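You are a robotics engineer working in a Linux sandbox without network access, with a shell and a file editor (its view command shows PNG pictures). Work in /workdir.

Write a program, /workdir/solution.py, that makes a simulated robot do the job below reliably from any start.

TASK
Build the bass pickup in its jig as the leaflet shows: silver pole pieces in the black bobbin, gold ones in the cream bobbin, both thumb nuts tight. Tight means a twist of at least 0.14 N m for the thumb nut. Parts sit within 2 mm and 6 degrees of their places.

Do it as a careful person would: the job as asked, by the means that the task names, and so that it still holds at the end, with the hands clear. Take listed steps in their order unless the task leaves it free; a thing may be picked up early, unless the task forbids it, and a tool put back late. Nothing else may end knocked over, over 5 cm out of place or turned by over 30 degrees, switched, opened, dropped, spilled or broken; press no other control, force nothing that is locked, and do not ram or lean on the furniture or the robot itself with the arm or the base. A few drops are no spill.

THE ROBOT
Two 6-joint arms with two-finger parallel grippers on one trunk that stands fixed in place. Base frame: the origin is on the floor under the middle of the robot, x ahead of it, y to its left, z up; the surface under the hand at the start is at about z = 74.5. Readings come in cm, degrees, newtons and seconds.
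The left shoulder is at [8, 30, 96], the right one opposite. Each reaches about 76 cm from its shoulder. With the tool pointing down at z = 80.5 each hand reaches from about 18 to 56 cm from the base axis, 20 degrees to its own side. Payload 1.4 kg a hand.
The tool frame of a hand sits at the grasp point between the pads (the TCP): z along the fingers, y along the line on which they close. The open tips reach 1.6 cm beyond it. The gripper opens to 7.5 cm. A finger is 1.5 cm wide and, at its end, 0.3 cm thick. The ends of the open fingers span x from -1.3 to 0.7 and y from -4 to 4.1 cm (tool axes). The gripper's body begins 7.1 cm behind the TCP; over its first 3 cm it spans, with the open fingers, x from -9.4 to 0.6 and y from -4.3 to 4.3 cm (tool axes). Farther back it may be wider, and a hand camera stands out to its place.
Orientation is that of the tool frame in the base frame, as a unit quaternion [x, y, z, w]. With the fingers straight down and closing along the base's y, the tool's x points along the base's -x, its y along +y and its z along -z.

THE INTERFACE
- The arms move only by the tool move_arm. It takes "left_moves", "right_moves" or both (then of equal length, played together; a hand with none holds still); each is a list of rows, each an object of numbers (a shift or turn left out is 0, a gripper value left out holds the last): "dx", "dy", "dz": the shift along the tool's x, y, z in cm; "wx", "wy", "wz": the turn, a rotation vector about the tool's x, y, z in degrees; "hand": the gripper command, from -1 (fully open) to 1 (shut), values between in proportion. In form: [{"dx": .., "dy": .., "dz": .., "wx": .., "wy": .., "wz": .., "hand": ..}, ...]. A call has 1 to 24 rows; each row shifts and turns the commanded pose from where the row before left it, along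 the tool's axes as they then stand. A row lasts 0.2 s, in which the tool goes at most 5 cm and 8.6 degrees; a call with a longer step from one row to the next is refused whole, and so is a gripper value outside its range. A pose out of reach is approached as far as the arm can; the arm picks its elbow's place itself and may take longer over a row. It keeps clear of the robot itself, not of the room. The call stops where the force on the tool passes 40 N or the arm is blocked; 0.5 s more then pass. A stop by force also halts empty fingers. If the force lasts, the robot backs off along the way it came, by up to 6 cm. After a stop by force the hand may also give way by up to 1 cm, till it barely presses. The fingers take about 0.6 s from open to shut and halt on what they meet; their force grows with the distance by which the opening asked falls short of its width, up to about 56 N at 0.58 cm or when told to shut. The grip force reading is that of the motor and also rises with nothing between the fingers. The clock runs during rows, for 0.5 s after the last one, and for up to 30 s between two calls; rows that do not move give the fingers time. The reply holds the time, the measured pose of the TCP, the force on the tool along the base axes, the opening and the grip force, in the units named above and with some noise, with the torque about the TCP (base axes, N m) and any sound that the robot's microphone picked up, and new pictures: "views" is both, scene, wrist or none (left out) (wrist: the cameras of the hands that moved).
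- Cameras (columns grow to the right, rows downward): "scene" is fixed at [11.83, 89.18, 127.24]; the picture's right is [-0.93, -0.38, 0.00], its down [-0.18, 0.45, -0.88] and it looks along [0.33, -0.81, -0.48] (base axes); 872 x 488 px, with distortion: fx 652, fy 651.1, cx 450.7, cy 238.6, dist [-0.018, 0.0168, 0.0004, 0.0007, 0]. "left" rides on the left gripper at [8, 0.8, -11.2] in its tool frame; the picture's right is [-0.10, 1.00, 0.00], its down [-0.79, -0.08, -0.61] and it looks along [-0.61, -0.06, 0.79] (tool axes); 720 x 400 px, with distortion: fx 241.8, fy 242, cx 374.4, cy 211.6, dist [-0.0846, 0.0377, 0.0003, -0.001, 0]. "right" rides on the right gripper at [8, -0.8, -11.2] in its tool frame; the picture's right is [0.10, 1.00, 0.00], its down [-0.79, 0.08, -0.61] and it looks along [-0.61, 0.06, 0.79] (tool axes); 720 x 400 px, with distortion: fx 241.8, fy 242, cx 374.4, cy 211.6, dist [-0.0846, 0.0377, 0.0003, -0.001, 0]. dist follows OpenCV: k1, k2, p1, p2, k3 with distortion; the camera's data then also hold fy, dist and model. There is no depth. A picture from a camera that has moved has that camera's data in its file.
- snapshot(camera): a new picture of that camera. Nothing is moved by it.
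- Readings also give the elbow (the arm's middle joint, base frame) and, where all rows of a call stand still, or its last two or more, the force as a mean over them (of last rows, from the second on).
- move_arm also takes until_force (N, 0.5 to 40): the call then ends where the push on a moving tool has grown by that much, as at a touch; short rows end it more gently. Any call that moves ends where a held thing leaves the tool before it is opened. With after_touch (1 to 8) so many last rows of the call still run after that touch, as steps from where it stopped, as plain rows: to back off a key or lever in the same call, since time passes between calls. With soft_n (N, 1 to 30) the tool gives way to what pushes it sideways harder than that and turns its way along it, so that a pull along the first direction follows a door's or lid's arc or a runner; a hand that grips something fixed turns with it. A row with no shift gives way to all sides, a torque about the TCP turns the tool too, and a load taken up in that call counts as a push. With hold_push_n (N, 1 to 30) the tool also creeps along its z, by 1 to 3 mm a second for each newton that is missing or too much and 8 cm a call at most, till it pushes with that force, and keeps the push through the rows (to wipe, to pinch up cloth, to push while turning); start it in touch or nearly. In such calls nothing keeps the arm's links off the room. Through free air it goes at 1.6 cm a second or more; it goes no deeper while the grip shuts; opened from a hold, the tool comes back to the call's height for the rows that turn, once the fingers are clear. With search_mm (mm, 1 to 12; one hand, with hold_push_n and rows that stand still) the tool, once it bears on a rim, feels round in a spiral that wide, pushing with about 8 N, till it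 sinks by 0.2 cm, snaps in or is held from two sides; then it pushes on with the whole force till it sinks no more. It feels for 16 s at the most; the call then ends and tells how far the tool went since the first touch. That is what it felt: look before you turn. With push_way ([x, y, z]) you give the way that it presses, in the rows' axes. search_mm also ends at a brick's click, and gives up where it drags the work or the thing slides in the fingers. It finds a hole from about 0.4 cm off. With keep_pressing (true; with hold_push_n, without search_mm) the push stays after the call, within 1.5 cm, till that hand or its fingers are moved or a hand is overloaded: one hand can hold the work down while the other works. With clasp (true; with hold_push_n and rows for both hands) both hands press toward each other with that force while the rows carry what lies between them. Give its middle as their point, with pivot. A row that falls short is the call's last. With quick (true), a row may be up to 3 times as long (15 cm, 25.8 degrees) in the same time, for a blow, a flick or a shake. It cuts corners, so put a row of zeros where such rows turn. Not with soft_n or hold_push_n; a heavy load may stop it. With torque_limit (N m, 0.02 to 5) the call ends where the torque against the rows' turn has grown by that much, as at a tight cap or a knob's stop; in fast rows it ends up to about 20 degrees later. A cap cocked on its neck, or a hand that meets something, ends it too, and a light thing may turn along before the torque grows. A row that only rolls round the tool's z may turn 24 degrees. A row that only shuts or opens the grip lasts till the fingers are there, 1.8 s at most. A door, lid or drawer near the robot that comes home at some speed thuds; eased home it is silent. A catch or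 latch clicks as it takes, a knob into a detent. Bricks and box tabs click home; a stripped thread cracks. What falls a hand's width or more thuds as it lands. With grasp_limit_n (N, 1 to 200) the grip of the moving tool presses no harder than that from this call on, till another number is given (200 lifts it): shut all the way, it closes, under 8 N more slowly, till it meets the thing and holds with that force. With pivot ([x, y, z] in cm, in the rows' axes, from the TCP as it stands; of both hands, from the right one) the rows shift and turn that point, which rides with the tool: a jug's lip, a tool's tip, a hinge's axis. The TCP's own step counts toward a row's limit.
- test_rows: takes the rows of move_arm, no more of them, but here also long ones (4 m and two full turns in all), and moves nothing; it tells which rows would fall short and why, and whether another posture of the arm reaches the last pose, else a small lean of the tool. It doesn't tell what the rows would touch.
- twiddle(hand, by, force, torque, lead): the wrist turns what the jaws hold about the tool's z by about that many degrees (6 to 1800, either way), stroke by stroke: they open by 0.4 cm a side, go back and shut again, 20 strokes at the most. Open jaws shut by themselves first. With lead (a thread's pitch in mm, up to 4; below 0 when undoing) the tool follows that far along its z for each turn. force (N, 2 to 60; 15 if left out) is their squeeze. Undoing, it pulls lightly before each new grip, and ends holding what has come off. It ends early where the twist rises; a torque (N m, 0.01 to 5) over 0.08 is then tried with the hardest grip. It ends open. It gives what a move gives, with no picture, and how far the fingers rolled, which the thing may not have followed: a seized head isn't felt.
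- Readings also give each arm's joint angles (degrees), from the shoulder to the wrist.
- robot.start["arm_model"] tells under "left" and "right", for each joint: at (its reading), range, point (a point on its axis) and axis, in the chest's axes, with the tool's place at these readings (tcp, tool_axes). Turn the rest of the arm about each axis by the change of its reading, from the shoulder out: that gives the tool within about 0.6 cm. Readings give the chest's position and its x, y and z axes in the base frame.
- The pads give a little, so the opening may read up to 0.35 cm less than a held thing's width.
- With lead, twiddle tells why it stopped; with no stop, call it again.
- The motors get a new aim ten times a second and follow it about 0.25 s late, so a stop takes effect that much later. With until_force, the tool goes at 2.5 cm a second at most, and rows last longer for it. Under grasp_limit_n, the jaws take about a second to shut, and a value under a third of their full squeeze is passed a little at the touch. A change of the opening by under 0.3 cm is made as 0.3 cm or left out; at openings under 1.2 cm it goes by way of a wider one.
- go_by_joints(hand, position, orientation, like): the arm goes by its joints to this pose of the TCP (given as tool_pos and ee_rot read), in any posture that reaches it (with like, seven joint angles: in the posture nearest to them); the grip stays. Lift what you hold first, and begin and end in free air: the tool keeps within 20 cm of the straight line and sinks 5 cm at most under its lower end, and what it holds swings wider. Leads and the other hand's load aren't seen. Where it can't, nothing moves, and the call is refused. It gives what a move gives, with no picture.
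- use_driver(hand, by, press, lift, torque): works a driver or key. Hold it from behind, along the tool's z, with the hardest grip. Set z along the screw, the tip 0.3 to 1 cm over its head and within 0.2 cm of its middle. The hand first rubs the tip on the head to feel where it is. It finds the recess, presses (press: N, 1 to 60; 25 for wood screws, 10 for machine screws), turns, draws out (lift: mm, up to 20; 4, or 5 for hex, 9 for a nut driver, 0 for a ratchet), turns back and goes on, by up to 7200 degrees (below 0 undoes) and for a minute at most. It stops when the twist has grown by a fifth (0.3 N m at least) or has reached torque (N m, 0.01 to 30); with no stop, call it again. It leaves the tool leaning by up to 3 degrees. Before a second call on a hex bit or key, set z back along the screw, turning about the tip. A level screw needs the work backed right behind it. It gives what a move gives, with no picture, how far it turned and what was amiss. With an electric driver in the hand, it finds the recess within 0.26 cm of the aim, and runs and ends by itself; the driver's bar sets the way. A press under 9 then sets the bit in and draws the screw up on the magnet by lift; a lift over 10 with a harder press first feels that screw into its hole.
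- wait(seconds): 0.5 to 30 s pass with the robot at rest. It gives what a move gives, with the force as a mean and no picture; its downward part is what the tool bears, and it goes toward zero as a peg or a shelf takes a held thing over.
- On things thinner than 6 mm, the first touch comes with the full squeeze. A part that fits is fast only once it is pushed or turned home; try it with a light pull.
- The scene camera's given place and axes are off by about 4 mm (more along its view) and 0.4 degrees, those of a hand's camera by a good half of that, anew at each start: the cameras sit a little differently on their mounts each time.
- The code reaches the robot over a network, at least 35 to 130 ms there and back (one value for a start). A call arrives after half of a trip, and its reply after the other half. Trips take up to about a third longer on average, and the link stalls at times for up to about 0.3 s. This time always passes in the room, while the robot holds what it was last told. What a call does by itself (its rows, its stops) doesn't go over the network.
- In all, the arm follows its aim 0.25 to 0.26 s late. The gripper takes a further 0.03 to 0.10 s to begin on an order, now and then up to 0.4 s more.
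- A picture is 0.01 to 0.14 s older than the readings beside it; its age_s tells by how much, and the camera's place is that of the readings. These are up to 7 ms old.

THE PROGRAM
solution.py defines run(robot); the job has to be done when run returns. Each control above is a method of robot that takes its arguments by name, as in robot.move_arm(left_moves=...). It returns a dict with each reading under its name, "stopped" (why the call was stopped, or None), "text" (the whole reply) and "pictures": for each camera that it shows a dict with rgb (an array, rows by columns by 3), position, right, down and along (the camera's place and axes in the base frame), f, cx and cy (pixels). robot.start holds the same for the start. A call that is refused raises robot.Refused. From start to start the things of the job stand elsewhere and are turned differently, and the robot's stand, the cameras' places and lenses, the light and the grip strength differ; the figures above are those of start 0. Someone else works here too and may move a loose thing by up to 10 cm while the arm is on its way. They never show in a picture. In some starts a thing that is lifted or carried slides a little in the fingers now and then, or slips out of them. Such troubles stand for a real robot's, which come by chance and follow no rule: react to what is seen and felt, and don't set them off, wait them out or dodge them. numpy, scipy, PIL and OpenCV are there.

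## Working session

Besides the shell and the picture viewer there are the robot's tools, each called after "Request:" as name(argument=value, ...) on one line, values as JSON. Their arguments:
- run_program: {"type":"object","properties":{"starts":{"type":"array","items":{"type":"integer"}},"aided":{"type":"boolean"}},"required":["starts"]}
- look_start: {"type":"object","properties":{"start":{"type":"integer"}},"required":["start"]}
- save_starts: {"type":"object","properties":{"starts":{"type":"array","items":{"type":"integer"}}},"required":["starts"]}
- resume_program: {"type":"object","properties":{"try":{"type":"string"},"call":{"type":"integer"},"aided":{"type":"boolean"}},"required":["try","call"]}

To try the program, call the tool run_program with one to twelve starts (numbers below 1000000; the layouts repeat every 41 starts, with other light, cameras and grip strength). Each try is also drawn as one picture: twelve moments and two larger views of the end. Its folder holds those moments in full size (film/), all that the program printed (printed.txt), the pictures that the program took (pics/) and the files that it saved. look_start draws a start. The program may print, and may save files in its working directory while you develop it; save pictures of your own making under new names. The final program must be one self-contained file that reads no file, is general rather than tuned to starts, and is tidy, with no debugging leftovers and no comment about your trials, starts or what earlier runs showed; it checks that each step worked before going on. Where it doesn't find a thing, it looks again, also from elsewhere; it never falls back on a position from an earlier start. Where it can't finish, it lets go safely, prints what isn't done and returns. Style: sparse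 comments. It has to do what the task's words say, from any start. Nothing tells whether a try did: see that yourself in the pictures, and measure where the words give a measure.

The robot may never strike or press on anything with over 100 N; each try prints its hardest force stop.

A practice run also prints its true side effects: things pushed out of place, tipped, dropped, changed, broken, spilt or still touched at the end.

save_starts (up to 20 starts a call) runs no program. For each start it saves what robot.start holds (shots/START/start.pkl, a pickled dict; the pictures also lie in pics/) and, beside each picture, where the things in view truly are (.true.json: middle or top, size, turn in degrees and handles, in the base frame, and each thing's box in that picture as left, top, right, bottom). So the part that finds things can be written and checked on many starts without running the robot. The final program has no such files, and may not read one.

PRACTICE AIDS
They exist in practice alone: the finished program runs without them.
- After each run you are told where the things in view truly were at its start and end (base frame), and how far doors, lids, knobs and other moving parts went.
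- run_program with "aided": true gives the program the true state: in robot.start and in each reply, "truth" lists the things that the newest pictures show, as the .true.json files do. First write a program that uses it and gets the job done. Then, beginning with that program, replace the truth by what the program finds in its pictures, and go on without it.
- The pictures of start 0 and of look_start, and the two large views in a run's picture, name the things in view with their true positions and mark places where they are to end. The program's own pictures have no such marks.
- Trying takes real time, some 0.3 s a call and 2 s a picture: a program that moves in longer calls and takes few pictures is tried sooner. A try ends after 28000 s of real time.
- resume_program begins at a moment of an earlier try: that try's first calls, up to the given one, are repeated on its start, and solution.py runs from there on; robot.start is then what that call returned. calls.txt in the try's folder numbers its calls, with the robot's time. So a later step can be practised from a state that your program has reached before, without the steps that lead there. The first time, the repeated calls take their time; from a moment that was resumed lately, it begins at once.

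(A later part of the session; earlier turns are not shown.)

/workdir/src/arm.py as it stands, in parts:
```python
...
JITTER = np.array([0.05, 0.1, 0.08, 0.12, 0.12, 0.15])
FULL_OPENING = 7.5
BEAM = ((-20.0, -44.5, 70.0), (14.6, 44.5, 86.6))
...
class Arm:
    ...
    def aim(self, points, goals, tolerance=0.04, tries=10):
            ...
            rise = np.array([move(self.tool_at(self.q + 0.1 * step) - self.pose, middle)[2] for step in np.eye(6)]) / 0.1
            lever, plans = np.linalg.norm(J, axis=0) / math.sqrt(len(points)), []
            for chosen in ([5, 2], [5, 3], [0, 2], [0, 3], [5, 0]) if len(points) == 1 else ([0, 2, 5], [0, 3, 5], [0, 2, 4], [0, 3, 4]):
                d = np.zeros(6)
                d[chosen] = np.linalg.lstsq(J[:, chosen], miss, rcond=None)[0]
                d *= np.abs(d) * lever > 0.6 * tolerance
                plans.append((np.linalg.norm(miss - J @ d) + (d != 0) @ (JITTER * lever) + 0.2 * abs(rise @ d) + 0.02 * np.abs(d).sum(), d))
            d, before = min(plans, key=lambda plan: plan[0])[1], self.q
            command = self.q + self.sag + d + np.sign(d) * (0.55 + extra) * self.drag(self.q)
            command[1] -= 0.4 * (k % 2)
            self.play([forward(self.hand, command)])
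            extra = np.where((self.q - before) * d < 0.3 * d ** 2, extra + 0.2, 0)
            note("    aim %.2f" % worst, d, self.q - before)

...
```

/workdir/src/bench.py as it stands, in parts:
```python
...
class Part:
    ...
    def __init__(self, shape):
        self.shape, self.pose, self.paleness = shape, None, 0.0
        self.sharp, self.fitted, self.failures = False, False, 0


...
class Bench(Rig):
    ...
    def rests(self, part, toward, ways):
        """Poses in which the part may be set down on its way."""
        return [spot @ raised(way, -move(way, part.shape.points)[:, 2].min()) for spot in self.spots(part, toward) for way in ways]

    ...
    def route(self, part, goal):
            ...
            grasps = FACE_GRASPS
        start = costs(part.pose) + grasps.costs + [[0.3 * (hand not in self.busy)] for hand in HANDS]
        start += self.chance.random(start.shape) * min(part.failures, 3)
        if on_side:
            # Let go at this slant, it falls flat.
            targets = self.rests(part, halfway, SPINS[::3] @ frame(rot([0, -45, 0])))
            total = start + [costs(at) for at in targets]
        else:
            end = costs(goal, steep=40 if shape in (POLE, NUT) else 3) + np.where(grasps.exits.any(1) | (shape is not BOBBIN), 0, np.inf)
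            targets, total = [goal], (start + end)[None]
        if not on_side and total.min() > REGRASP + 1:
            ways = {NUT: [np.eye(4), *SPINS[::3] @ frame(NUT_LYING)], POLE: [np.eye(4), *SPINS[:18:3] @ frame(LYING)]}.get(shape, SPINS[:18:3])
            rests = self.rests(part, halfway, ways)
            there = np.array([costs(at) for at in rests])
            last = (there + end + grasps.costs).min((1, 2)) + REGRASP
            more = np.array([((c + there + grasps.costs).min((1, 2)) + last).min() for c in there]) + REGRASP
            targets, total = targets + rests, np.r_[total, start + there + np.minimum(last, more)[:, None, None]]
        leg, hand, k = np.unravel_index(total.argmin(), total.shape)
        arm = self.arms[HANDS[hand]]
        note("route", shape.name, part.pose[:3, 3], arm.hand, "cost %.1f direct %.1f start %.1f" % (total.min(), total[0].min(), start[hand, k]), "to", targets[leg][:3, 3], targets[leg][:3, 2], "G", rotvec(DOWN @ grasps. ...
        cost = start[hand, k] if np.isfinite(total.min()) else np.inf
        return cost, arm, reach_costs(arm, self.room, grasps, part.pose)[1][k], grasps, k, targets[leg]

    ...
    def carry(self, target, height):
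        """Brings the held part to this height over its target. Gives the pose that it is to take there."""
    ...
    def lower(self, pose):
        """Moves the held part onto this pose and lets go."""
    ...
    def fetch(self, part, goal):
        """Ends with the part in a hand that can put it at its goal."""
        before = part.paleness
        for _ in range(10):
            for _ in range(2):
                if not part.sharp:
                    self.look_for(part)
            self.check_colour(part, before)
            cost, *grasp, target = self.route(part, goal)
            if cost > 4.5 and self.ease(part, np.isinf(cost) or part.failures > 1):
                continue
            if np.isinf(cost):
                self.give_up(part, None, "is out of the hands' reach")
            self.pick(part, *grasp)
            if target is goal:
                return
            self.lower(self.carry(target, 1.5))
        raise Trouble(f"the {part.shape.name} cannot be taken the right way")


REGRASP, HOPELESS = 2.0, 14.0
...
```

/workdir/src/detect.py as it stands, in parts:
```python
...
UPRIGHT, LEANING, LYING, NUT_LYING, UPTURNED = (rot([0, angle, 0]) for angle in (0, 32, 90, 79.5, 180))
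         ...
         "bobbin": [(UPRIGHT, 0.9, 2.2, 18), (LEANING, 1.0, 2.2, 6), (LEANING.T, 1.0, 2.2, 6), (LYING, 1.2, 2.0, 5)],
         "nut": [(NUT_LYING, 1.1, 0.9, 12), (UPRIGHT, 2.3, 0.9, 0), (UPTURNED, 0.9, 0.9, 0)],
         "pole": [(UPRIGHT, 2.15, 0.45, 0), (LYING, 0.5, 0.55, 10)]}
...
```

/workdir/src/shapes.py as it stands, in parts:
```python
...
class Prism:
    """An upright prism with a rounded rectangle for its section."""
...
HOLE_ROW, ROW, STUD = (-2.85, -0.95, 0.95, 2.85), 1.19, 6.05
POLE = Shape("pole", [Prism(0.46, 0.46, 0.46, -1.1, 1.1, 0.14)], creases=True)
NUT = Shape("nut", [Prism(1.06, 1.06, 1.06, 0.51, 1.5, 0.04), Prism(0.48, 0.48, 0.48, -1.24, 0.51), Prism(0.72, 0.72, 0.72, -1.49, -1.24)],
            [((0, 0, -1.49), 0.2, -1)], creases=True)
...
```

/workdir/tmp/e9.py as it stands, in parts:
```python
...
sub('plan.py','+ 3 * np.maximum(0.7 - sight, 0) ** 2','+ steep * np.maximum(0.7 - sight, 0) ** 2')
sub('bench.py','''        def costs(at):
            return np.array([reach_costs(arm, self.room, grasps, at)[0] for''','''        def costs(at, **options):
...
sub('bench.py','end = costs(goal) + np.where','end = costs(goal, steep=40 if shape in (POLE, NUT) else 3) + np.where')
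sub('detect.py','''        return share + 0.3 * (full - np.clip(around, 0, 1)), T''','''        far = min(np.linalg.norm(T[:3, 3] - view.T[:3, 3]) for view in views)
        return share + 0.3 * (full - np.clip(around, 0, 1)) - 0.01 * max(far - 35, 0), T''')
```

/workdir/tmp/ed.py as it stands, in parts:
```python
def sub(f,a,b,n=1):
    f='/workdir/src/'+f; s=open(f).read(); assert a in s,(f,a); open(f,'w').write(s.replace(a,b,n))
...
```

```bash
cd /workdir; cat lg st; cat src/xp.py; ./lg 061_start56 "route" 220 | head -30; cat tmp/ed.py
```

```text
#!/bin/bash
# lg run[_startN] [pattern] [width]
for d in $(ls -d /workdir/runs/$1 /workdir/runs/$1_start* 2>/dev/null); do echo "== ${d##*/}"
if [ -n "$2" ]; then grep -v "    aim" $d/log.txt | grep -E "$2" | cut -c1-${3:-200}; else grep -v "    aim" $d/log.txt | cut -c1-200; fi; done
#!/bin/bash
# st run_startN "step" regex [width]
grep -v "    aim" /workdir/runs/$1/log.txt | awk -v a=">>> $2" 'index($0,a){f=1} f&&/^<<</{exit} f' | grep -E "$3" | sed 's/  */ /g; s/\[ /[/g; s/ \]/]/g' | cut -c1-${4:-170}
import sys,pickle,time,os,traceback
from dbg import *
from job import *
class Wrap:
    """practice wrapper: counts calls, keeps the newest truth"""
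    def __init__(s,robot,calls=0,B=None):
        s.robot=robot; s.start=robot.start; s.calls=calls; s.truth=robot.start.get('truth') or []; s.Refused=robot.Refused; s.B=B; s.time=0; s.pics=0
        s.out=sys.stdout; sys.stdout=open('log.txt','w',buffering=1); s.note_truth()
        for name in ('move_arm','snapshot','go_by_joints','twiddle','wait','test_rows'):
            def wrap(f,name=name):
                def g(**kw):
                    r=f(**kw); s.calls+=1; s.last=r; s.time=r.get('time_s',s.time); s.pics+=name=='snapshot'
                    if r.get('truth'): s.truth=r['truth']; s.note_truth()
                    if r.get('stopped'): print('!! stopped',r['stopped'],s.calls)
                    if 'sound' in r.get('text',''): print('!! ',[l for l in r['text'].split('\n') if 'sound' in l],s.calls)
                    return r
                return g
            setattr(s,name,wrap(getattr(robot,name)))
    def note_truth(s):
        if s.B is None and any(t['name']=='pickup kit board' for t in s.truth): s.B=true_board(s.truth)
    def error(s,shape,T):
        c=[(move(inv(s.B),t['centre'])-T[:3,3],t['tilt'],(t['yaw']-rotvec(s.B[:3,:3])[2])%180-90) for t in s.truth if SH.get(t['name']) is shape] if s.B is not None else []
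        if not c: return '#%d'%s.calls
        d,tilt,yaw=min(c,key=lambda c:np.linalg.norm(c[0])); return 'TRUE%s t%d y%.0f #%d'%(d,tilt,yaw,s.calls)
    def nut(s,T):
        c=[(move(inv(s.B),t['centre']),t['yaw']) for t in s.truth if t['name']=='thumb nut'] if s.B is not None else []
        return min(c,key=lambda c:np.linalg.norm(c[0]-T[:3,3])) if c else None
    def plate(s):
        if s.B is None: return
        return [(move(inv(s.B),t['centre']),t['yaw']) for t in s.truth if t['name']=='pickup baseplate']
def save(job,name):
    x=job.robot; room=job.room; job.room=None
    for o in (job,*job.arms.values()): o.robot=None
    for a in job.arms.values(): a.reply={k:v for k,v in a.reply.items() if k!='pictures'}
    pickle.dump((job,x.calls,x.B,[p.shape.name for p in job.parts]),open(name+'.state','wb'))
    for o in (job,*job.arms.values()): o.robot=x
    job.room=room
def play(j,stop=99):
    try:
        for name,*step in j.steps_left()[:stop]:
            print('>>>',name)
            ok=j.attempt(*step); n=sum(p.fitted for p in j.parts)
            print('<<<',name,ok,'call',j.robot.calls,'t %.0f'%j.robot.time,'cpu %.0f'%time.process_time(),time.strftime('%H:%M'))
            if not ok: break
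            save(j,'s%02d'%n)
        else:
            if stop==99:
                print('DONE')
        if stop==99: j.clear_hands()
    except Exception: traceback.print_exc(file=sys.stdout)
    sys.stdout=j.robot.out; print('fitted',sum(p.fitted for p in j.parts),'failures',sum(p.failures for p in j.parts),'calls',j.robot.calls)
def begin(robot):
    keep_views(); w=Wrap(robot); j=Job(w,locate_board(w)); j.take_stock(j.survey()); save(j,'s00'); return j
def restore(robot,f):
    job,calls,B,names=pickle.load(open(f,'rb')); x=Wrap(robot,calls,B) if robot else None
    for o in (job,*job.arms.values()): o.robot=x
    for p,n in zip(job.parts,names): p.shape={s.name:s for s in (POLE,NUT,BOBBIN,COVER)}[n]
    job.__dict__.setdefault('pushed',[]); job.shade=0; [setattr(a,'shoulder',move(inv(job.board),(6.,30*SIDE[h],0))[:2]) for h,a in job.arms.items()]; job.room=Room(job.board); job.map_room()
    return job
def keep_views():
    old=Arm.look
    def look(s,picture=None):
        v=old(s,picture); v.truth=s.robot.truth; v.hand=s.hand; v.q=s.q; dumpv([v],'v%04d.view'%s.robot.calls); return v
    Arm.look=look
def dumpv(views,f):
    imgs=[v.img for v in views]
    for v in views: v.img=None
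    pickle.dump(views,open(f,'wb'))
    for v,i in zip(views,imgs): v.img=i
def loadv(f):
    V=pickle.load(open(f,'rb'))
    for v in (V if isinstance(V,list) else [V]): v.img=cv2.GaussianBlur(v.rgb.astype(np.float32),(0,0),.6)
    return V

def probe(j):
    for part in [p for p in j.parts if p.shape is NUT]:
        arm,stroke=j.strokes(part)[0]; j.use(arm.hand); j.exit=np.eye(4); k=len(stroke)*2//3; T=stroke[k]
        j.travel(arm,raised(T,3.0),opening=3.1); arm.look(); arm.line(raised(T,1)); arm.look(); arm.line(T)
        c=frame(None,part.pose[:3,3]); at=lambda a:c@frame(rot([0,0,a]))@inv(c)@T
        arm.line(at(3)); free=arm.reply[arm.hand+'_wrist_torque'][2]; arm.grip(0,200); out=[]; y0=j.robot.nut(T)[1]
        for a in (4,5,6,7,8,9,10,12,15):
            arm.follow([arm.joints_for(at(a))],free=False); out.append('%.2f/%.0f'%(arm.reply[arm.hand+'_wrist_torque'][2],j.robot.nut(T)[1]-y0))
        print('probe',arm.hand,'free',free,*out); arm.grip(3.1); j.withdraw(arm)
== 061_start56
route bobbin [ 5.9  11.6   0.67] left cost 10.6 direct inf start 3.0 to [-24.95  13.56  -0.25] [0. 0. 1.] G [-29. -29. -86.] [ 0.   -2.23  1.37]
route bobbin [-24.93  13.5   -0.27] left cost 7.2 direct inf start 0.0 to [-24.95  13.56  -0.25] [0. 0. 1.] G [  0.   0. -90.] [0.  0.  1.3]
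route bobbin [-25.    13.55  -0.27] left cost 7.2 direct inf start 0.0 to [-24.95  13.56  -0.25] [0. 0. 1.] G [  0.   0. -90.] [0.  0.  1.3]
route bobbin [-24.91  13.65  -0.27] left cost 7.2 direct inf start 0.0 to [-24.95  13.56  -0.25] [0. 0. 1.] G [  0.   0. -90.] [0.  0.  1.3]
route bobbin [-24.94  13.57  -0.27] left cost 7.2 direct inf start 0.0 to [-24.95  13.56  -0.25] [0. 0. 1.] G [  0.   0. -90.] [0.  0.  1.3]
route bobbin [-24.96  13.71  -0.27] left cost 7.2 direct inf start 0.0 to [-24.95  13.56  -0.25] [0. 0. 1.] G [  0.   0. -90.] [0.  0.  1.3]
route bobbin [-24.86  13.68  -0.27] left cost 7.2 direct inf start 0.0 to [-24.95  13.56  -0.25] [0. 0. 1.] G [  0.   0. -90.] [0.  0.  1.3]
route bobbin [-24.8   13.82  -0.27] left cost 7.2 direct inf start 0.0 to [-24.95  13.56  -0.25] [0. 0. 1.] G [  0.   0. -90.] [0.  0.  1.3]
route bobbin [-24.82  13.6   -0.27] left cost 7.2 direct inf start 0.0 to [-24.95  13.56  -0.25] [0. 0. 1.] G [  0.   0. -90.] [0.  0.  1.3]
route bobbin [-24.82  13.77  -0.27] left cost 7.2 direct inf start 0.0 to [-24.95  13.56  -0.25] [0. 0. 1.] G [  0.   0. -90.] [0.  0.  1.3]
route bobbin [-25.11  13.8   -0.28] left cost 7.2 direct 8.7 start 0.0 to [-24.95  13.56  -0.25] [0. 0. 1.] G [  0.   0. -90.] [0.  0.  1.3]
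route bobbin [-24.93  13.56  -0.28] right cost 6.3 direct 6.3 start 3.4 to [0.89 0.51 4.06] [ 0.17 -0.05  0.98] G [  0. -50.   0.] [-0.74  0.    1.78]
route bobbin [1.21 0.13 3.16] right cost 6.2 direct 6.2 start 3.3 to [0.92 0.49 4.06] [ 0.17 -0.05  0.98] G [  0. -50.   0.] [-0.74  0.    1.78]
route bobbin [-11.67  34.94  -0.21] left cost 5.2 direct inf start 0.0 to [-24.95  19.56  -0.25] [0. 0. 1.] G [  0.   0. -90.] [0.  0.  1.3]
route bobbin [-24.92  19.61  -0.29] right cost 3.5 direct 3.5 start 1.1 to [-1.44  0.49  4.06] [ 0.17 -0.05  0.98] G [  0. -45.   0.] [-0.67  0.    1.84]
route pole [-12.9  -25.71   1.09] right cost 5.4 direct 5.4 start 0.8 to [ 1.2  -2.85  3.9 ] [0. 0. 1.] G [  0. -35.   0.] [-0.6   0.    1.76]
route pole [ -9.6  -16.61   1.1 ] right cost 6.7 direct 6.7 start 0.8 to [ 1.2  -0.95  3.9 ] [0. 0. 1.] G [  0. -35.   0.] [-0.6   0.    1.76]
route pole [-2.7  34.86  0.21] left cost 7.7 direct 7.7 start 1.9 to [1.21 0.95 3.9 ] [0. 0. 1.] G [  0. -40.   0.] [-0.67  0.    2.  ]
route pole [-13.27 -33.18  -0.47] right cost 14.7 direct inf start 2.7 to [-10.96 -14.44   0.44] [-0.5   0.87  0.  ] G [ 0. 85.  0.] [1.27 0.   1.29]
route pole [-11.22 -14.43   0.44] left cost 9.9 direct 9.9 start 4.2 to [1.21 2.85 3.9 ] [0. 0. 1.] G [ 0. 40.  0.] [1.15 0.   1.4 ]
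route pole [ -8.69 -25.2    1.09] right cost 3.4 direct 3.4 start 0.6 to [-1.15 -2.87  3.91] [0. 0. 1.] G [ 0. 40.  0.] [0.67 0.   1.4 ]
route pole [-14.13  22.55   0.19] left cost 6.7 direct 6.7 start 1.3 to [-1.15 -0.97  3.91] [0. 0. 1.] G [  0. -40.   0.] [-0.67  0.    1.7 ]
route pole [-10.29  12.9    1.09] left cost 5.5 direct 5.5 start 1.5 to [-1.15  0.93  3.91] [0. 0. 1.] G [  0. -35.   0.] [-0.6   0.    2.06]
route pole [-21.21   7.91   0.17] left cost 4.7 direct 4.7 start 1.5 to [-1.15  2.83  3.91] [0. 0. 1.] G [  0. -35.   0.] [-0.6   0.    2.06]
route cover [ 8.91 -9.09  0.96] right cost 2.8 direct 2.8 start 2.0 to [-0.02 -0.    4.1 ] [0. 0. 1.] G [  0. -45.   0.] [-1.86  0.    2.24]
route nut [-12.55  -2.85   0.96] right cost 5.5 direct inf start 0.0 to [-22.96 -18.44   0.07] [-0.49  0.85  0.18] G [  -0. -100.   -0.] [-1.03  0.    0.77]
route nut [-22.98 -18.73   0.06] right cost 3.5 direct 3.5 start 0.2 to [-0.02 -6.13  4.49] [-0.  0.  1.] G [ 0. 50.  0.] [0.8  0.   1.87]
route nut [-10.64 -35.66   0.05] right cost 4.7 direct inf start 0.0 to [-22.96 -14.44   0.07] [-0.49  0.85  0.18] G [ 0. 80.  0.] [1.03 0.   1.13]
route nut [-23.06 -14.39   0.06] left cost 3.0 direct 3.0 start 0.5 to [0.02 6.11 4.5 ] [-0. -0.  1.] G [ 0. 50.  0.] [0.8  0.   1.37]

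def sub(f,a,b,n=1):
    f='/workdir/src/'+f; s=open(f).read(); assert a in s,(f,a); open(f,'w').write(s.replace(a,b,n))
def between(f,a,b,new):
    f='/workdir/src/'+f; s=open(f).read(); i=s.index(a); j=s.index(b,i) if b else len(s); open(f,'w').write(s[:i]+new+s[j:])
```

```bash
cd /workdir; cat src/plan.py; cat tmp/heldfit.py tmp/aimstat.py
```

```text
from detect import *


def turns(axis, angles):
    return np.array([frame(rot(np.multiply(axis, a))) for a in angles])


def on_pad(P):
    """Whether points (tool axes) lie on the inner face of a finger."""
    return (P[..., 2] < 1.6) & (P[..., 2] > -1.5) & (P[..., 0] < 0.65) & (P[..., 0] > np.interp(-P[..., 2], -SECTIONS[0], SECTIONS[1]))


class Grasps:
    """Ways to hold a part, and the turns that leave it looking the same.

    Each has a tool pose in the part's frame, a width, a cost, and the step (tool axes) that draws the fingers out of holes.
    """

    def __init__(self, rows, alike):
        self.poses, self.widths, self.costs, self.exits = (np.array(column) for column in zip(*rows))
        self.alike = alike


def round_grasps(width, span, heights, deepest, leans):
    """The pads lie along the axis, between the ends of span; the tips reach no more than deepest past it if the part lies."""
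    axis = np.outer(np.linspace(*span, 40), [0, 0, 1])
    for lean in leans:
        R = tool(0, lean)
        pad, way = R @ [0, 0, 1.05], np.sign(lean)
        past = (way * (FINGER_POINTS @ R.T - pad)[:, 0]).max()
        for back in [0.0] + [past - deepest] * int(20 < abs(lean) < 160 and past > deepest + 0.05):
            for height in heights:
                G = frame(R, np.array([-way * back, 0, height]) - pad)
                touch = on_pad(move(inv(G), axis)).mean() * (span[1] - span[0])
                if touch > 0.45:
                    yield G, width, 2.5 * max(1.0 - touch, 0) + back, np.zeros(3)


def rough_grasps(width, span, heights):
    """Pinches by the pads' margins, for tight places, and at a slant that the part gives way to, for far ones."""
    axis = np.outer(np.linspace(*span, 20), [0, 0, 1])
    for lean, back, height, slant in np.r_[lattice(range(-90, 91, 10), (-0.8, -0.55, -0.3, 0.3, 0.55, 0.8), heights, [0]),
                                           lattice(range(40, 66, 5), (0, -0.3), heights, (-40, -28, 28, 40))]:
        R = tool(0, lean)
        G = frame(R, np.array([back, 0, 0]) - R @ [0, 0, 1.05])
        touch = min(on_pad(move(inv(G), axis + (x, 0, -height))).mean() for x in (-0.15, 0.15)) * (span[1] - span[0])
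        if touch > 0.25:
            yield frame(rot([slant, 0, 0]), (0, 0, height)) @ G, width, 2.5 * max(1.0 - touch, 0) + abs(slant) / 20, np.zeros(3)


def end_grasps(length, offsets):
    """The pads close on the ends of a round part that lies."""
    for way, offset in lattice((1, -1), offsets):
        R = rot([90 * way, 0, 0])
        yield frame(R, -R @ [offset, 0, 1.35]), length, 0.5 + abs(offset), np.zeros(3)


def side_grasps(across, bottom):
    """The pads close across the width."""
    for lean, offset in lattice(np.arange(-52.5, 53, 7.5), (0, 1.5, -1.5, 3, -3)):
        R = tool(90, lean)
        G = frame(R, (0, offset - (R @ [0, 0, 1.2])[1], bottom - (FINGER_POINTS @ R.T)[:, 2].min()))
        yield G, across, abs(lean) / 60 + (offset / 2.2) ** 2, np.zeros(3)


def face_grasps():
    """The pads close on the faces of a bobbin that stands on its side with its x upward."""
    for G, width, cost, step in side_grasps(1.3, 0.1):
        for turn in HALF_TURN:
            yield frame(LYING) @ turn @ G, width, cost, step


def hole_grasps(top, rows):
    """The front corners of the fingers dip into the outer holes of a row and pinch what lies between them."""
    for lean, x in lattice(np.arange(20, 56, 5), rows):
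        R, slope = tool(0, lean), math.tan(math.radians(lean))
        depth = min(0.4, 0.95 / (slope + 1 / slope))
        corner = np.array([x + depth * (slope - 1 / slope) / 2, 0, top - depth])
        yield frame(R, corner - R @ FINGER_CORNER), 4.7, 4 * (0.4 - depth), R.T @ [0, 0, 0.9]


SPINS, HALF_TURN = turns([0, 0, 1], range(0, 360, 10)), turns([0, 0, 1], (0, 180))
BOTH_ENDS = turns([0, 1, 0], (0, 180))
GRASPS = {"pole": Grasps([*round_grasps(0.95, (-1.0, 1.0), (-0.1, 0.3, 0.6, 0.9, 1.2), 0.38, range(-90, 91, 5)), *end_grasps(2.2, [0])],
                         (BOTH_ENDS[:, None] @ SPINS).reshape(-1, 4, 4)),
          "nut": Grasps([*round_grasps(2.15, (0.5, 1.5), (0.7, 0.95, 1.2, 1.5), 0.8, range(-175, 181, 5)), *end_grasps(3.0, (0, 0.6, -0.7))], SPINS),
          "bobbin": Grasps([*side_grasps(2.2, -0.3), *hole_grasps(0.65, [0])], (BOTH_ENDS[:, None] @ HALF_TURN).reshape(-1, 4, 4)),
          "cover": Grasps([*side_grasps(5.35, -0.1), *hole_grasps(1.05, [ROW, -ROW])], HALF_TURN)}
ROUGH_GRASPS = {"pole": Grasps([*rough_grasps(0.95, (-1.0, 1.0), (0.1, 0.6, 1.0)), *end_grasps(2.2, (-0.7, -0.4, 0.4, 0.65))], GRASPS["pole"].alike),
                "nut": Grasps([*rough_grasps(2.15, (0.5, 1.5), (0.8, 1.3)), *end_grasps(3.0, (-1.0, 0.8))], SPINS)}
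FACE_GRASPS = Grasps(face_grasps(), np.eye(4)[None])


def all_costs(arm, room, grasps, at, spare=0.7, least=0.04, steep=3):
    """The costs and the tool's poses for a part at this pose, by the part's turns and the grasps; steep weighs the need to see it from above."""
    T = at @ grasps.alike[:, None] @ grasps.poses
    cost = np.where((T[..., 2, 2] < -0.4) & (np.abs(T[..., 2, 1]) < 0.75), 0.0, np.inf)
    on = np.isfinite(cost)
    sight = unit(placed(T[on], arm.mount[None, :3, 3])[:, 0] - at[:3, 3])[:, 2]
    cost[on] = arm.strain(T[on]) + 3 * T[on][:, 2, 1] ** 2 + 2 * np.maximum(T[on][:, 2, 2] + 0.85, 0) + steep * np.maximum(0.7 - sight, 0) ** 2
    for width in np.unique(grasps.widths):
        on = (cost < 12) & (grasps.widths == width)
        if on.any():
            cost[on] += room.crowding(T[on], width, spare, least)
    return np.where(cost < 12, cost, np.inf), T


def reach_costs(*args, **options):
    """The least cost of each grasp, and the tool's pose for it."""
    cost, T = all_costs(*args, **options)
    best = cost.argmin(0), np.arange(cost.shape[1])
    return cost[best], T[best]


def pushers(in_hole):
    """Poses of the shut fingers that push along x, with a flat side or with a corner in a hole, and their costs. The origin is at the part's top."""
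    headings, depths = (range(0, 360, 15), (0.15, 0.22, 0.3)) if in_hole else ((90, -90), (0.7, 1.0))
    heading, lean, roll, depth = lattice(headings, range(36, 65, 4), range(-110, 111, 10), depths).T
    T = hinge(2, heading, 0) @ hinge(1, -lean, 0) @ frame(DOWN) @ hinge(2, roll, 0)
    P = placed(T, TIP_POINTS)
    height = (P[..., 2] - P[..., 2].min(1, keepdims=True)) / depth[:, None]
    front, low_front = (np.where(height < h, P[..., 0], -np.inf) for h in (1.0, 0.4))
    ramp = (front.max(1) - low_front.max(1)) / (0.6 * depth)
    share = (height < 1 if in_hole else np.exp((front - front.max(1, keepdims=True)) / 0.08))[..., None]
    T[:, :3, 3] = -np.c_[((P * share).sum(1) / share.sum(1))[:, :2], P[..., 2].min(1) + depth]
    width = (np.linalg.norm(placed(T, TIP_POINTS)[..., :2], axis=-1) * (height < 1)).max(1)
    cost = lean / 40 + 2 * ramp + 3 * (1 - depth / depth.max())
    order = [k for k in np.argsort(cost) if (ramp[k] < 1 and width[k] < 0.55 if in_hole else ramp[k] < 0.2)]
    _, first = np.unique(np.c_[heading, lean, np.round(roll / 90), depth * (not in_hole)][order], axis=0, return_index=True)
    return T[order][first], cost[order][first]


PUSHERS = {in_hole: pushers(in_hole) for in_hole in (False, True)}


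def slide(shape, turn, fingers, spots, normals):
    """The places and turns, all as complex numbers, of a flat part that fingers push along x; without normals the spots are holes."""
    place, inertia, track = 0 * turn, (0.55 * shape.radius) ** 2, []
    for k, finger in enumerate(np.linspace(fingers[0], fingers[-1], 6 * len(fingers) - 5)):
        P = (place - finger)[:, None] + turn[:, None] * spots
        depth = np.where((np.abs(P.imag) < 0.7) & (P.real > -0.6), np.maximum(-P.real, 0), 0)
        across = 1j * turn * spots[depth.argmax(1)]
        inward, friction = (1, np.pi) if normals is None else (-turn * normals[depth.argmax(1)], 0.45)
        force = 1 - across * across.real / (inertia + np.abs(across) ** 2)
        force = inward * np.exp(1j * np.angle(force / inward).clip(-friction, friction))
        spin = (force * across.conj()).real / inertia
        amount = depth.max(1) * np.real(inward) / np.maximum(((force + spin * across) / inward).real, 0.1)
        place, turn = place + amount * force, turn * np.exp(1j * amount * spin)
        track += [(place, turn)] * (k % 6 == 0)
    return np.array(track).transpose(1, 2, 0)


def slides(room, shape, T, in_hole):
    """Lines along which a flat part can be pushed. Gives, step by step, the frames on them, the part's poses and the risks."""
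    T = max(T @ GRASPS[shape.name].alike, key=lambda T: T[2, 2])
    body, holes = shape.solids[0], np.array([rim[:, 0].mean(0) for rim, _ in shape.holes if rim[0, 0, 2] > 0])
    foot = shape.points[shape.points[:, 2] < body.z0 + 0.01]
    level, flat = move(T, foot)[:, 2].min(), np.array([1, 1j, 0])
    heading, lane = lattice(range(0, 360, 10), range(len(holes)) if in_hole else np.arange(-4.5, 4.6, 0.75)).T
    turn = np.exp(1j * (math.atan2(-T[0, 1], T[1, 1]) - np.radians(heading)))
    if in_hole:
        spots, normals, start = holes @ flat, None, turn * (holes @ flat)[lane]
    else:
        spots, normals = body.rim @ flat, body.normal @ flat
        P = turn[:, None] * spots
        start = 1j * lane + np.where(np.abs(P.imag - lane[:, None]) < 1.5, P.real, 0).min(1) - 0.6
    fingers = start + np.arange(11)[:, None] * (2.0 if in_hole else 1.0)
    (place, turned), (other_place, other_turn) = (slide(shape, turn, fingers + miss, spots, normals) for miss in (0.15j, -0.15j))
    ways = hinge(2, heading[:, None], (*T[:2, 3], level - body.z0))
    frames = ways @ hinge(2, 0 * place.real, np.dstack([fingers.T.real, fingers.T.imag, 0 * place.real + body.z1]))
    poses = ways @ hinge(2, np.angle(turned, deg=True), np.dstack([place.real, place.imag, 0 * place.real]))
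    if in_hole:
        frames[:, 0, :3, 3] = move(T, holes[lane])
    feet = [foot - inset * unit(foot * [4, 1, 0]) for inset in (0.3, 0.5, 0.7, 0.9)]
    core = next((P for P in feet if room.gaps(poses[0, 0], P, [0])[0] > -0.3), feet[-1])
    blocked = (room.gaps(poses, core, [0])[0] < -0.3) | (support(poses[..., 0, 3], poses[..., 1, 3]) < level - 0.3)
    risk = np.maximum.accumulate(np.where(blocked, np.inf, 1.5 * (room.gaps(poses, foot, [2])[0] < -1.1)), 1)
    risk += 0.04 * np.abs(place) + 0.6 * (np.abs(place - other_place) + 3 * np.abs(turned - other_turn))
    return frames, poses, np.where(np.abs(place) + 3 * np.abs(turned - turn[:, None]) > 1.2, risk, np.inf)
import sys,re,glob; sys.path.insert(0,'/workdir/src')
from xp import *
import shapes
cases=[]
for f in sorted(glob.glob('/workdir/runs/061*/log.txt')):
    run=f[:-8]; j=restore(None,run+'/s02.state'); B=pickle.load(open(run+'/s02.state','rb'))[2]; name=''
    for l in open(f):
        if l.startswith('>>>'): name=l
        if l.startswith('  on rim') and 'pole' in name:
            k=int(l.split('#')[1]); v=loadv(run+'/v%04d.view'%k)[0]
            c=[(move(inv(B),t['centre']),t['tilt']) for t in v.truth if t['name']=='pole piece']; p=min(c,key=lambda c:np.linalg.norm(c[0]-move(v.tool,(0,0,1.5))))
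            cases.append((run[-7:],k,v,p[0],j.things(near=frame(None,p[0]))))
out={}
for step in (0.3,0.15,0.1):
    P=Shape('pole',[Prism(.46,.46,.46,-1.1,1.1,.14,step)],creases=True); R=[]
    for run,k,v,p,oth in cases:
        T=frame(None,p)
        for _ in range(3): T,_,s=fit_part(P,T,spread_in(np.eye(3),[.7]*3,(.15,.15,.03)),[v],.28,oth); T[2,3]=p[2]
        y=unit(v.tool[:3,1]*[1,1,0]); x=np.cross(y,[0,0,-1]); e=T[:3,3]-p
        R.append((unit(v.T[:3,3]-p)[2],e@x,e@y,s))
    R=np.array(R); out[step]=R
    for lo,hi in ((0,.7),(.7,.9),(.9,.975),(.975,1)):
        r=R[(R[:,0]>lo)&(R[:,0]<=hi)]; print(step,lo,len(r),'mean',r[:,1:].mean(0),'sd',r[:,1:].std(0),'max',abs(r[:,1:3]).max(0))
R=out[.15]; worst=np.argsort(-np.hypot(R[:,1],R[:,2]))[:6]
mont([overlay(cases[i][2],[(POLE,frame(None,cases[i][3]))],cases[i][3],1.6,330,cases[i][4]) for i in worst],3,labels=['%s %d %.2f %.2f'%(*cases[i][:2],*R[i,1:3]) for i in worst])
import re,glob,sys,numpy as np
np.set_printoptions(precision=2,suppress=True,linewidth=200)
A=[]
for f in sorted(glob.glob('/workdir/runs/%s*/log.txt'%sys.argv[1])):
    R=[];n=0;runs=0;prev=False
    for l in open(f):
        if l.startswith('    aim'):
            d,m=[np.array(x.split(),float) for x in re.findall(r'\[([^\]]*)\]',l)[:2]]; R.append((d,m)); runs+=not prev
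        prev=l.startswith('    aim')
    if not R: continue
    R=np.array(R); d,m=R[:,0],R[:,1]; e=np.where(d!=0,(m-d)*np.sign(d),np.nan); A.append(R)
    print(f[14:26],len(R),runs,'short',np.nanmedian(e[:,[0,2,3,5]],0),'sd',np.nanstd(e[:,[0,2,3,5]],0),'idle sd',np.nanstd(np.where(d==0,m,np.nan),0))
R=np.concatenate(A); d,m=R[:,0],R[:,1]
for j in (0,2,3,5):
    a=np.abs(d[:,j]); s=m[:,j]*np.sign(d[:,j]); qs=np.percentile(a[a>0],[0,20,40,60,80,100])
    print(j,[('%.2f'%a[k].mean(),'%.2f'%s[k].mean(),'%.2f'%(s-a)[k].std()) for lo,hi in zip(qs,qs[1:]) for k in [(a>=lo)&(a<=hi)]])
```

```bash
cd /workdir/tmp; sed -i 's/r=R\[(R\[:,0\]>lo)&(R\[:,0\]<=hi)\]; print/r=R[(R[:,0]>lo)\&(R[:,0]<=hi)]\n        if len(r): print/' heldfit.py; time python heldfit.py; python aimstat.py 061
```

```text
0.3 0 50 mean [-0.02  0.02  0.56] sd [0.04 0.04 0.08] max [0.1 0.1]
0.3 0.9 4 mean [-0.05  0.    0.61] sd [0.01 0.03 0.07] max [0.07 0.06]
0.3 0.975 18 mean [ 0.   -0.04  0.43] sd [0.04 0.06 0.26] max [0.09 0.19]
0.15 0 50 mean [-0.02  0.02  0.59] sd [0.04 0.04 0.07] max [0.11 0.1 ]
0.15 0.9 4 mean [-0.05  0.02  0.62] sd [0.01 0.02 0.05] max [0.07 0.05]
0.15 0.975 18 mean [ 0.01 -0.03  0.52] sd [0.04 0.06 0.11] max [0.1  0.16]
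0.1 0 50 mean [-0.02  0.02  0.6 ] sd [0.05 0.04 0.08] max [0.11 0.1 ]
0.1 0.9 4 mean [-0.05  0.01  0.64] sd [0.01 0.02 0.03] max [0.07 0.03]
0.1 0.975 18 mean [ 0.   -0.03  0.51] sd [0.04 0.06 0.11] max [0.09 0.16]
061_start43/ 179 27 short [-0.1  -0.04 -0.16 -0.18] sd [0.08 0.19 0.24 0.19] idle sd [0.1  0.07 0.21 0.19 0.05 0.08]
061_start45/ 185 33 short [-0.1  -0.13 -0.04 -0.2 ] sd [0.1  0.22 0.57 0.39] idle sd [0.07 0.16 0.68 0.45 0.07 0.3 ]
061_start47/ 116 23 short [-0.07  0.02 -0.16 -0.22] sd [0.12 0.33 0.4  0.14] idle sd [0.08 0.1  0.42 0.37 0.08 0.08]
061_start56/ 153 29 short [-0.09 -0.08 -0.04 -0.22] sd [0.08 0.25 0.42 0.6 ] idle sd [0.07 0.09 0.45 0.47 0.05 0.07]
061_start59/ 124 26 short [-0.12  0.01 -0.14 -0.16] sd [0.07 0.24 0.29 0.18] idle sd [0.07 0.06 0.2  0.23 0.07 0.07]
061_start60/ 237 40 short [-0.07 -0.04 -0.12 -0.16] sd [0.08 0.28 0.27 0.15] idle sd [0.07 0.07 0.25 0.2  0.04 0.07]
061_start64/ 113 29 short [-0.09  0.   -0.13 -0.12] sd [0.08 0.2  0.33 0.17] idle sd [0.06 0.06 0.16 0.23 0.07 0.07]
061_start74/ 108 23 short [-0.1  -0.01 -0.22 -0.23] sd [0.09 0.2  0.39 0.24] idle sd [0.07 0.11 0.41 0.33 0.08 0.06]
0 [('0.06', '0.03', '0.06'), ('0.10', '0.04', '0.06'), ('0.15', '0.05', '0.07'), ('0.21', '0.08', '0.08'), ('0.34', '0.18', '0.10')]
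2 [('0.09', '0.11', '0.16'), ('0.11', '0.13', '0.25'), ('0.13', '0.19', '0.24'), ('0.14', '0.21', '0.26'), ('0.17', '0.23', '0.24')]
3 [('0.23', '0.20', '0.33'), ('0.34', '0.34', '0.33'), ('0.46', '0.42', '0.48'), ('0.74', '0.60', '0.37'), ('1.51', '1.27', '0.45')]
5 [('0.40', '0.25', '0.17'), ('0.69', '0.54', '0.19'), ('0.96', '0.77', '0.21'), ('1.29', '1.01', '0.27'), ('1.82', '1.47', '0.55')]
real	0m7.860s
user	0m7.699s
sys	0m0.363s
```

```bash
cd /workdir/tmp; cp -r ../src ../old/src_2200; cat > e1.py <<'E'
from ed import *
sub('shapes.py','Prism(0.46, 0.46, 0.46, -1.1, 1.1, 0.14)','Prism(0.46, 0.46, 0.46, -1.1, 1.1, 0.14, 0.15)')
sub('detect.py','"nut": [(NUT_LYING, 1.1, 0.9, 12), ','"nut": [(NUT_LYING, 1.1, 0.9, 12), (LYING, 1.1, 0.9, 0), ')
sub('arm.py','(0.55 + extra) * self.drag','(INCHING_LEAD + extra) * self.drag')
sub('arm.py','FULL_OPENING = 7.5','INCHING_LEAD = np.array([0.9, 0.55, 0.5, 0.65, 0.6, 0.9])\nFULL_OPENING = 7.5')
sub('bench.py','steep=40 if shape in (POLE, NUT) else 3','steep=28 if shape in (POLE, NUT) else 3')
sub('job.py','0.16, 8\n','0.16, 10\n')
sub('bench.py','self.sharp, self.fitted, self.failures = False, False, 0','self.sharp, self.fitted, self.failures, self.rests = False, False, 0, []')
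sub('bench.py','''            last = (there + end + grasps.costs).min((1, 2)) + REGRASP
            more = np.array([((c + there + grasps.costs).min((1, 2)) + last).min() for c in there]) + REGRASP
''','''            stay = np.array([REGRASP * (1 + 2 * sum(np.allclose(at, old) for old in part.rests)) for at in rests])
            last = (there + end + grasps.costs).min((1, 2)) + stay
            more = np.array([((c + there + grasps.costs).min((1, 2)) + last).min() for c in there]) + stay
''')
sub('bench.py','''            self.lower(self.carry(target, 1.5))
''','''            part.rests.append(target)
            self.lower(self.carry(target, 1.5))
''')
E
python e1.py; cat ../src/build.py; python ../src/build.py; ./../lg 061_start60 "nut|Trying" 200 | tail -40
```

```text
import ast,re,sys
ORDER='kin cam edges board arm shapes room detect plan rig bench job'.split()
HEAD='''"""Builds the bass pickup in its jig: bobbins, pole pieces, cover and thumb nuts.

The hand cameras find themselves from the board's edges, which also teaches each arm where it truly is.
Parts are found and measured by fitting their outlines to the pictures. Lengths are in cm, angles in degrees.
"""
import math

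import cv2
import numpy as np
from scipy.spatial import ConvexHull
from scipy.spatial.transform import Rotation

'''
out=''
for name in ORDER:
    src=open(f'/workdir/src/{name}.py').read(); lines=src.split('\n'); drop=set()
    for n in ast.walk(ast.parse(src)):
        if isinstance(n,(ast.Import,ast.ImportFrom)) or isinstance(n,ast.Expr) and isinstance(n.value,ast.Call) and getattr(n.value.func,'id','')=='note':
            drop|=set(range(n.lineno-1,n.end_lineno))
    text='\n'.join(l for k,l in enumerate(lines) if k not in drop and not l.endswith('# dev')).strip('\n')
    out+=('\n\n\n' if out else '')+text
out=HEAD+re.sub(r'\n{4,}','\n\n\n',out)+'\n'
tree=ast.parse(out); compile(out,'solution','exec')
for f in ast.walk(tree):
    if isinstance(f,ast.FunctionDef):
        names=[n for n in ast.walk(f) if isinstance(n,ast.Name)]
        un={n.id for n in names if isinstance(n.ctx,ast.Store)}|{a.arg for a in f.args.args}
        un-={n.id for n in names if isinstance(n.ctx,ast.Load)}|{'_','self'}
        if un: print('unused in',f.name,un)
defs=[n.name for n in ast.walk(tree) if isinstance(n,(ast.FunctionDef,ast.ClassDef))]+[n.id for s in tree.body if isinstance(s,ast.Assign) for t in s.targets for n in ast.walk(t) if isinstance(n,ast.Name)]
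defs+=[n.attr for n in ast.walk(tree) if isinstance(n,ast.Attribute) and isinstance(n.ctx,ast.Store)]
used={n.id for n in ast.walk(tree) if isinstance(n,ast.Name) and isinstance(n.ctx,ast.Load)}|{n.attr for n in ast.walk(tree) if isinstance(n,ast.Attribute) and isinstance(n.ctx,ast.Load)}
print('unused',set(defs)-used-{'run','__init__'}); print([w for w in ('note(','truth','DEBUG','open(') if w in out], len(out.split('\n')),'lines; longest',max(map(len,out.split('\n'))))
open(sys.argv[1] if len(sys.argv)>1 else '/workdir/tmp/built.py','w').write(out)
unused set()
[] 2090 lines; longest 160
  refit nut share 0.43 [ 0.    0.01  4.09 -0.05 -0.06 -0.  ] [213] TRUE[-0.02  0.01  0.08] t90 y-39 #888
  refit nut share 0.26 [ 0.11  0.13 -2.6   0.07 -0.02  0.  ] [202] TRUE[-0.09  0.03  0.08] t90 y-39 #890
  refit nut share 0.27 [ 0.09  0.11 -0.18  0.02  0.   -0.  ] [198] TRUE[-0.12  0.03  0.08] t90 y-39 #892
  refit nut share 0.36 [ 0.1   0.13  1.53  0.05  0.04 -0.  ] [199] TRUE[-0.12 -0.06  0.08] t90 y-40 #894
  held nut shares [0.37 0.37 0.44] [ 0.03  0.75  0.16  0.   -0.02  0.  ] 103 TRUE[-0.06  0.1   0.06] t83 y-58 #897
  held nut shares [0.34 0.34 0.4 ] [ 0.03  0.62  0.16  0.   -0.    0.  ] 106 TRUE[-0.04  0.02  0.09] t82 y-57 #899
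found nut [-10.61 -16.11   0.97] [-0.02 -0.99  0.16] 0.00 TRUE[ 0.01 -0.09  0.03] t80 y-51 #906
route nut [-10.61 -16.11   0.97] right cost 0.6 direct 0.6 start 0.2 to [-0.01 -6.11  4.49] [-0. -0.  1.] G [ 0. 50.  0.] [0.8  0.   1.37]
  refit nut share 0.50 [ 0.01 -0.   -0.37  0.02  0.02  0.  ] [296] TRUE[-0.   -0.11  0.03] t80 y-51 #908
  refit nut share 0.48 [ 0.02  0.    1.03 -0.05  0.03 -0.  ] [251] TRUE[ 0.05 -0.14  0.03] t80 y-51 #910
  refit nut share 0.47 [ 0.03 -0.   -0.18  0.01  0.02 -0.  ] [245] TRUE[ 0.04 -0.16  0.03] t80 y-51 #912
  refit nut share 0.60 [ 0.02  0.    0.75 -0.04  0.03 -0.  ] [253] TRUE[ 0.03 -0.19  0.04] t80 y-51 #914
  held nut shares [0.41 0.41 0.44] [ 0.06 -0.05  0.07  0.03 -0.01  0.02] 291 TRUE[ 0.03 -0.03  0.11] t1 y-11 #918
  held nut shares [0.46 0.45 0.44] [ 0.05  0.06  0.06 -0.02 -0.01 -0.01] 309 TRUE[-0.   -0.04  0.11] t1 y-11 #920
  held nut shares [0.47 0.48 0.4 ] [ 0.04  0.21  0.05 -0.   -0.   -0.  ] 318 TRUE[-0.04 -0.03  0.  ] t2 y-12 #926
  refit nut share 0.32 [ 0.02  0.03  0.01 -0.02  0.03  0.  ] [278] TRUE[0.07 0.   0.05] t0 y-11 #951
  refit nut share 0.38 [-0.04  0.06 -0.01  0.03 -0.08  0.  ] [270] TRUE[ 0.05 -0.02 -0.  ] t0 y48 #958
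<<< thumb nut 1 True call 959 t 1229 cpu 122 21:40
>>> thumb nut 2
found nut [-6.75 -3.23  0.98] [ 0.98 -0.13  0.12] 0.00 TRUE[-0.05 -0.07  0.12] t90 y-5 #972
route nut [-6.75 -3.23  0.98] right cost 4.1 direct inf start 0.3 to [-10.57   1.86   0.97] [0.   0.98 0.18] G [  -0. -115.   -0.] [-0.95  0.    0.26]
  refit nut share 0.26 [ 0.01  0.06  0.96  0.01 -0.08 -0.  ] [415] TRUE[-0.06  0.01  0.13] t90 y-5 #974
Trying again: the nut is not where it was
found nut [-6.77 -3.27  0.99] [ 0.99 -0.12  0.1 ] 0.00 TRUE[-0.03 -0.03  0.11] t90 y-5 #987
route nut [-6.77 -3.27  0.99] right cost 4.3 direct inf start 0.6 to [-10.57   1.86   0.97] [0.   0.98 0.18] G [  -0. -115.   -0.] [-0.95  0.    0.26]
  refit nut share 0.26 [ 0.01  0.07  0.93 -0.02 -0.03 -0.  ] [446] TRUE[-0.01 -0.    0.11] t90 y-5 #989
Trying again: the nut is not where it was
found nut [-6.77 -3.22  0.99] [ 0.99 -0.11  0.09] 0.00 TRUE[-0.03 -0.08  0.11] t90 y-5 #1002
route nut [-6.77 -3.22  0.99] right cost 4.1 direct inf start 0.5 to [-10.57   1.86   0.97] [0.   0.98 0.18] G [  -0. -110.   -0.] [-0.99  0.    0.34]
  refit nut share 0.29 [ 0.    0.03 -1.13 -0.01 -0.03 -0.  ] [437] TRUE[-0.03 -0.05  0.11] t90 y-5 #1004
Trying again: the nut is not where it was
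found nut [-6.75 -3.22  0.99] [ 0.97 -0.17  0.17] 0.00 TRUE[-0.05 -0.08  0.11] t90 y-5 #1017
route nut [-6.75 -3.22  0.99] right cost 4.9 direct inf start 1.1 to [-10.57   1.86   0.97] [0.   0.98 0.18] G [  -0. -115.   -0.] [-0.95  0.    0.26]
  refit nut share 0.22 [ 0.    0.08  3.42  0.09 -0.12 -0.  ] [390] TRUE[-0.14  0.04  0.11] t90 y-5 #1019
Trying again: the nut is not where it was
found nut [-6.74 -3.22  0.98] [ 0.97 -0.16  0.17] 0.00 TRUE[-0.06 -0.08  0.12] t90 y-5 #1033
route nut [-6.74 -3.22  0.98] right cost 4.3 direct inf start 0.6 to [-10.57   1.86   0.97] [0.   0.98 0.18] G [  -0. -115.   -0.] [-0.95  0.    0.26]
  refit nut share 0.25 [ 0.    0.06  2.31  0.08 -0.12 -0.  ] [403] TRUE[-0.14  0.04  0.12] t90 y-5 #1035
Trying again: the nut is not where it was
<<< thumb nut 2 False call 1036 t 1353 cpu 151 21:42
```

```bash
cd /workdir; sed -i "s/job.__dict__.setdefault('pushed',\[\]);/job.__dict__.setdefault('pushed',[]); [p.__dict__.setdefault('rests',[]) for p in job.parts];/" src/xp.py; ./go 'import job; job.QUICK=1; job.ATTEMPTS=6; play(begin(robot))'
```

```text
(no output)
```

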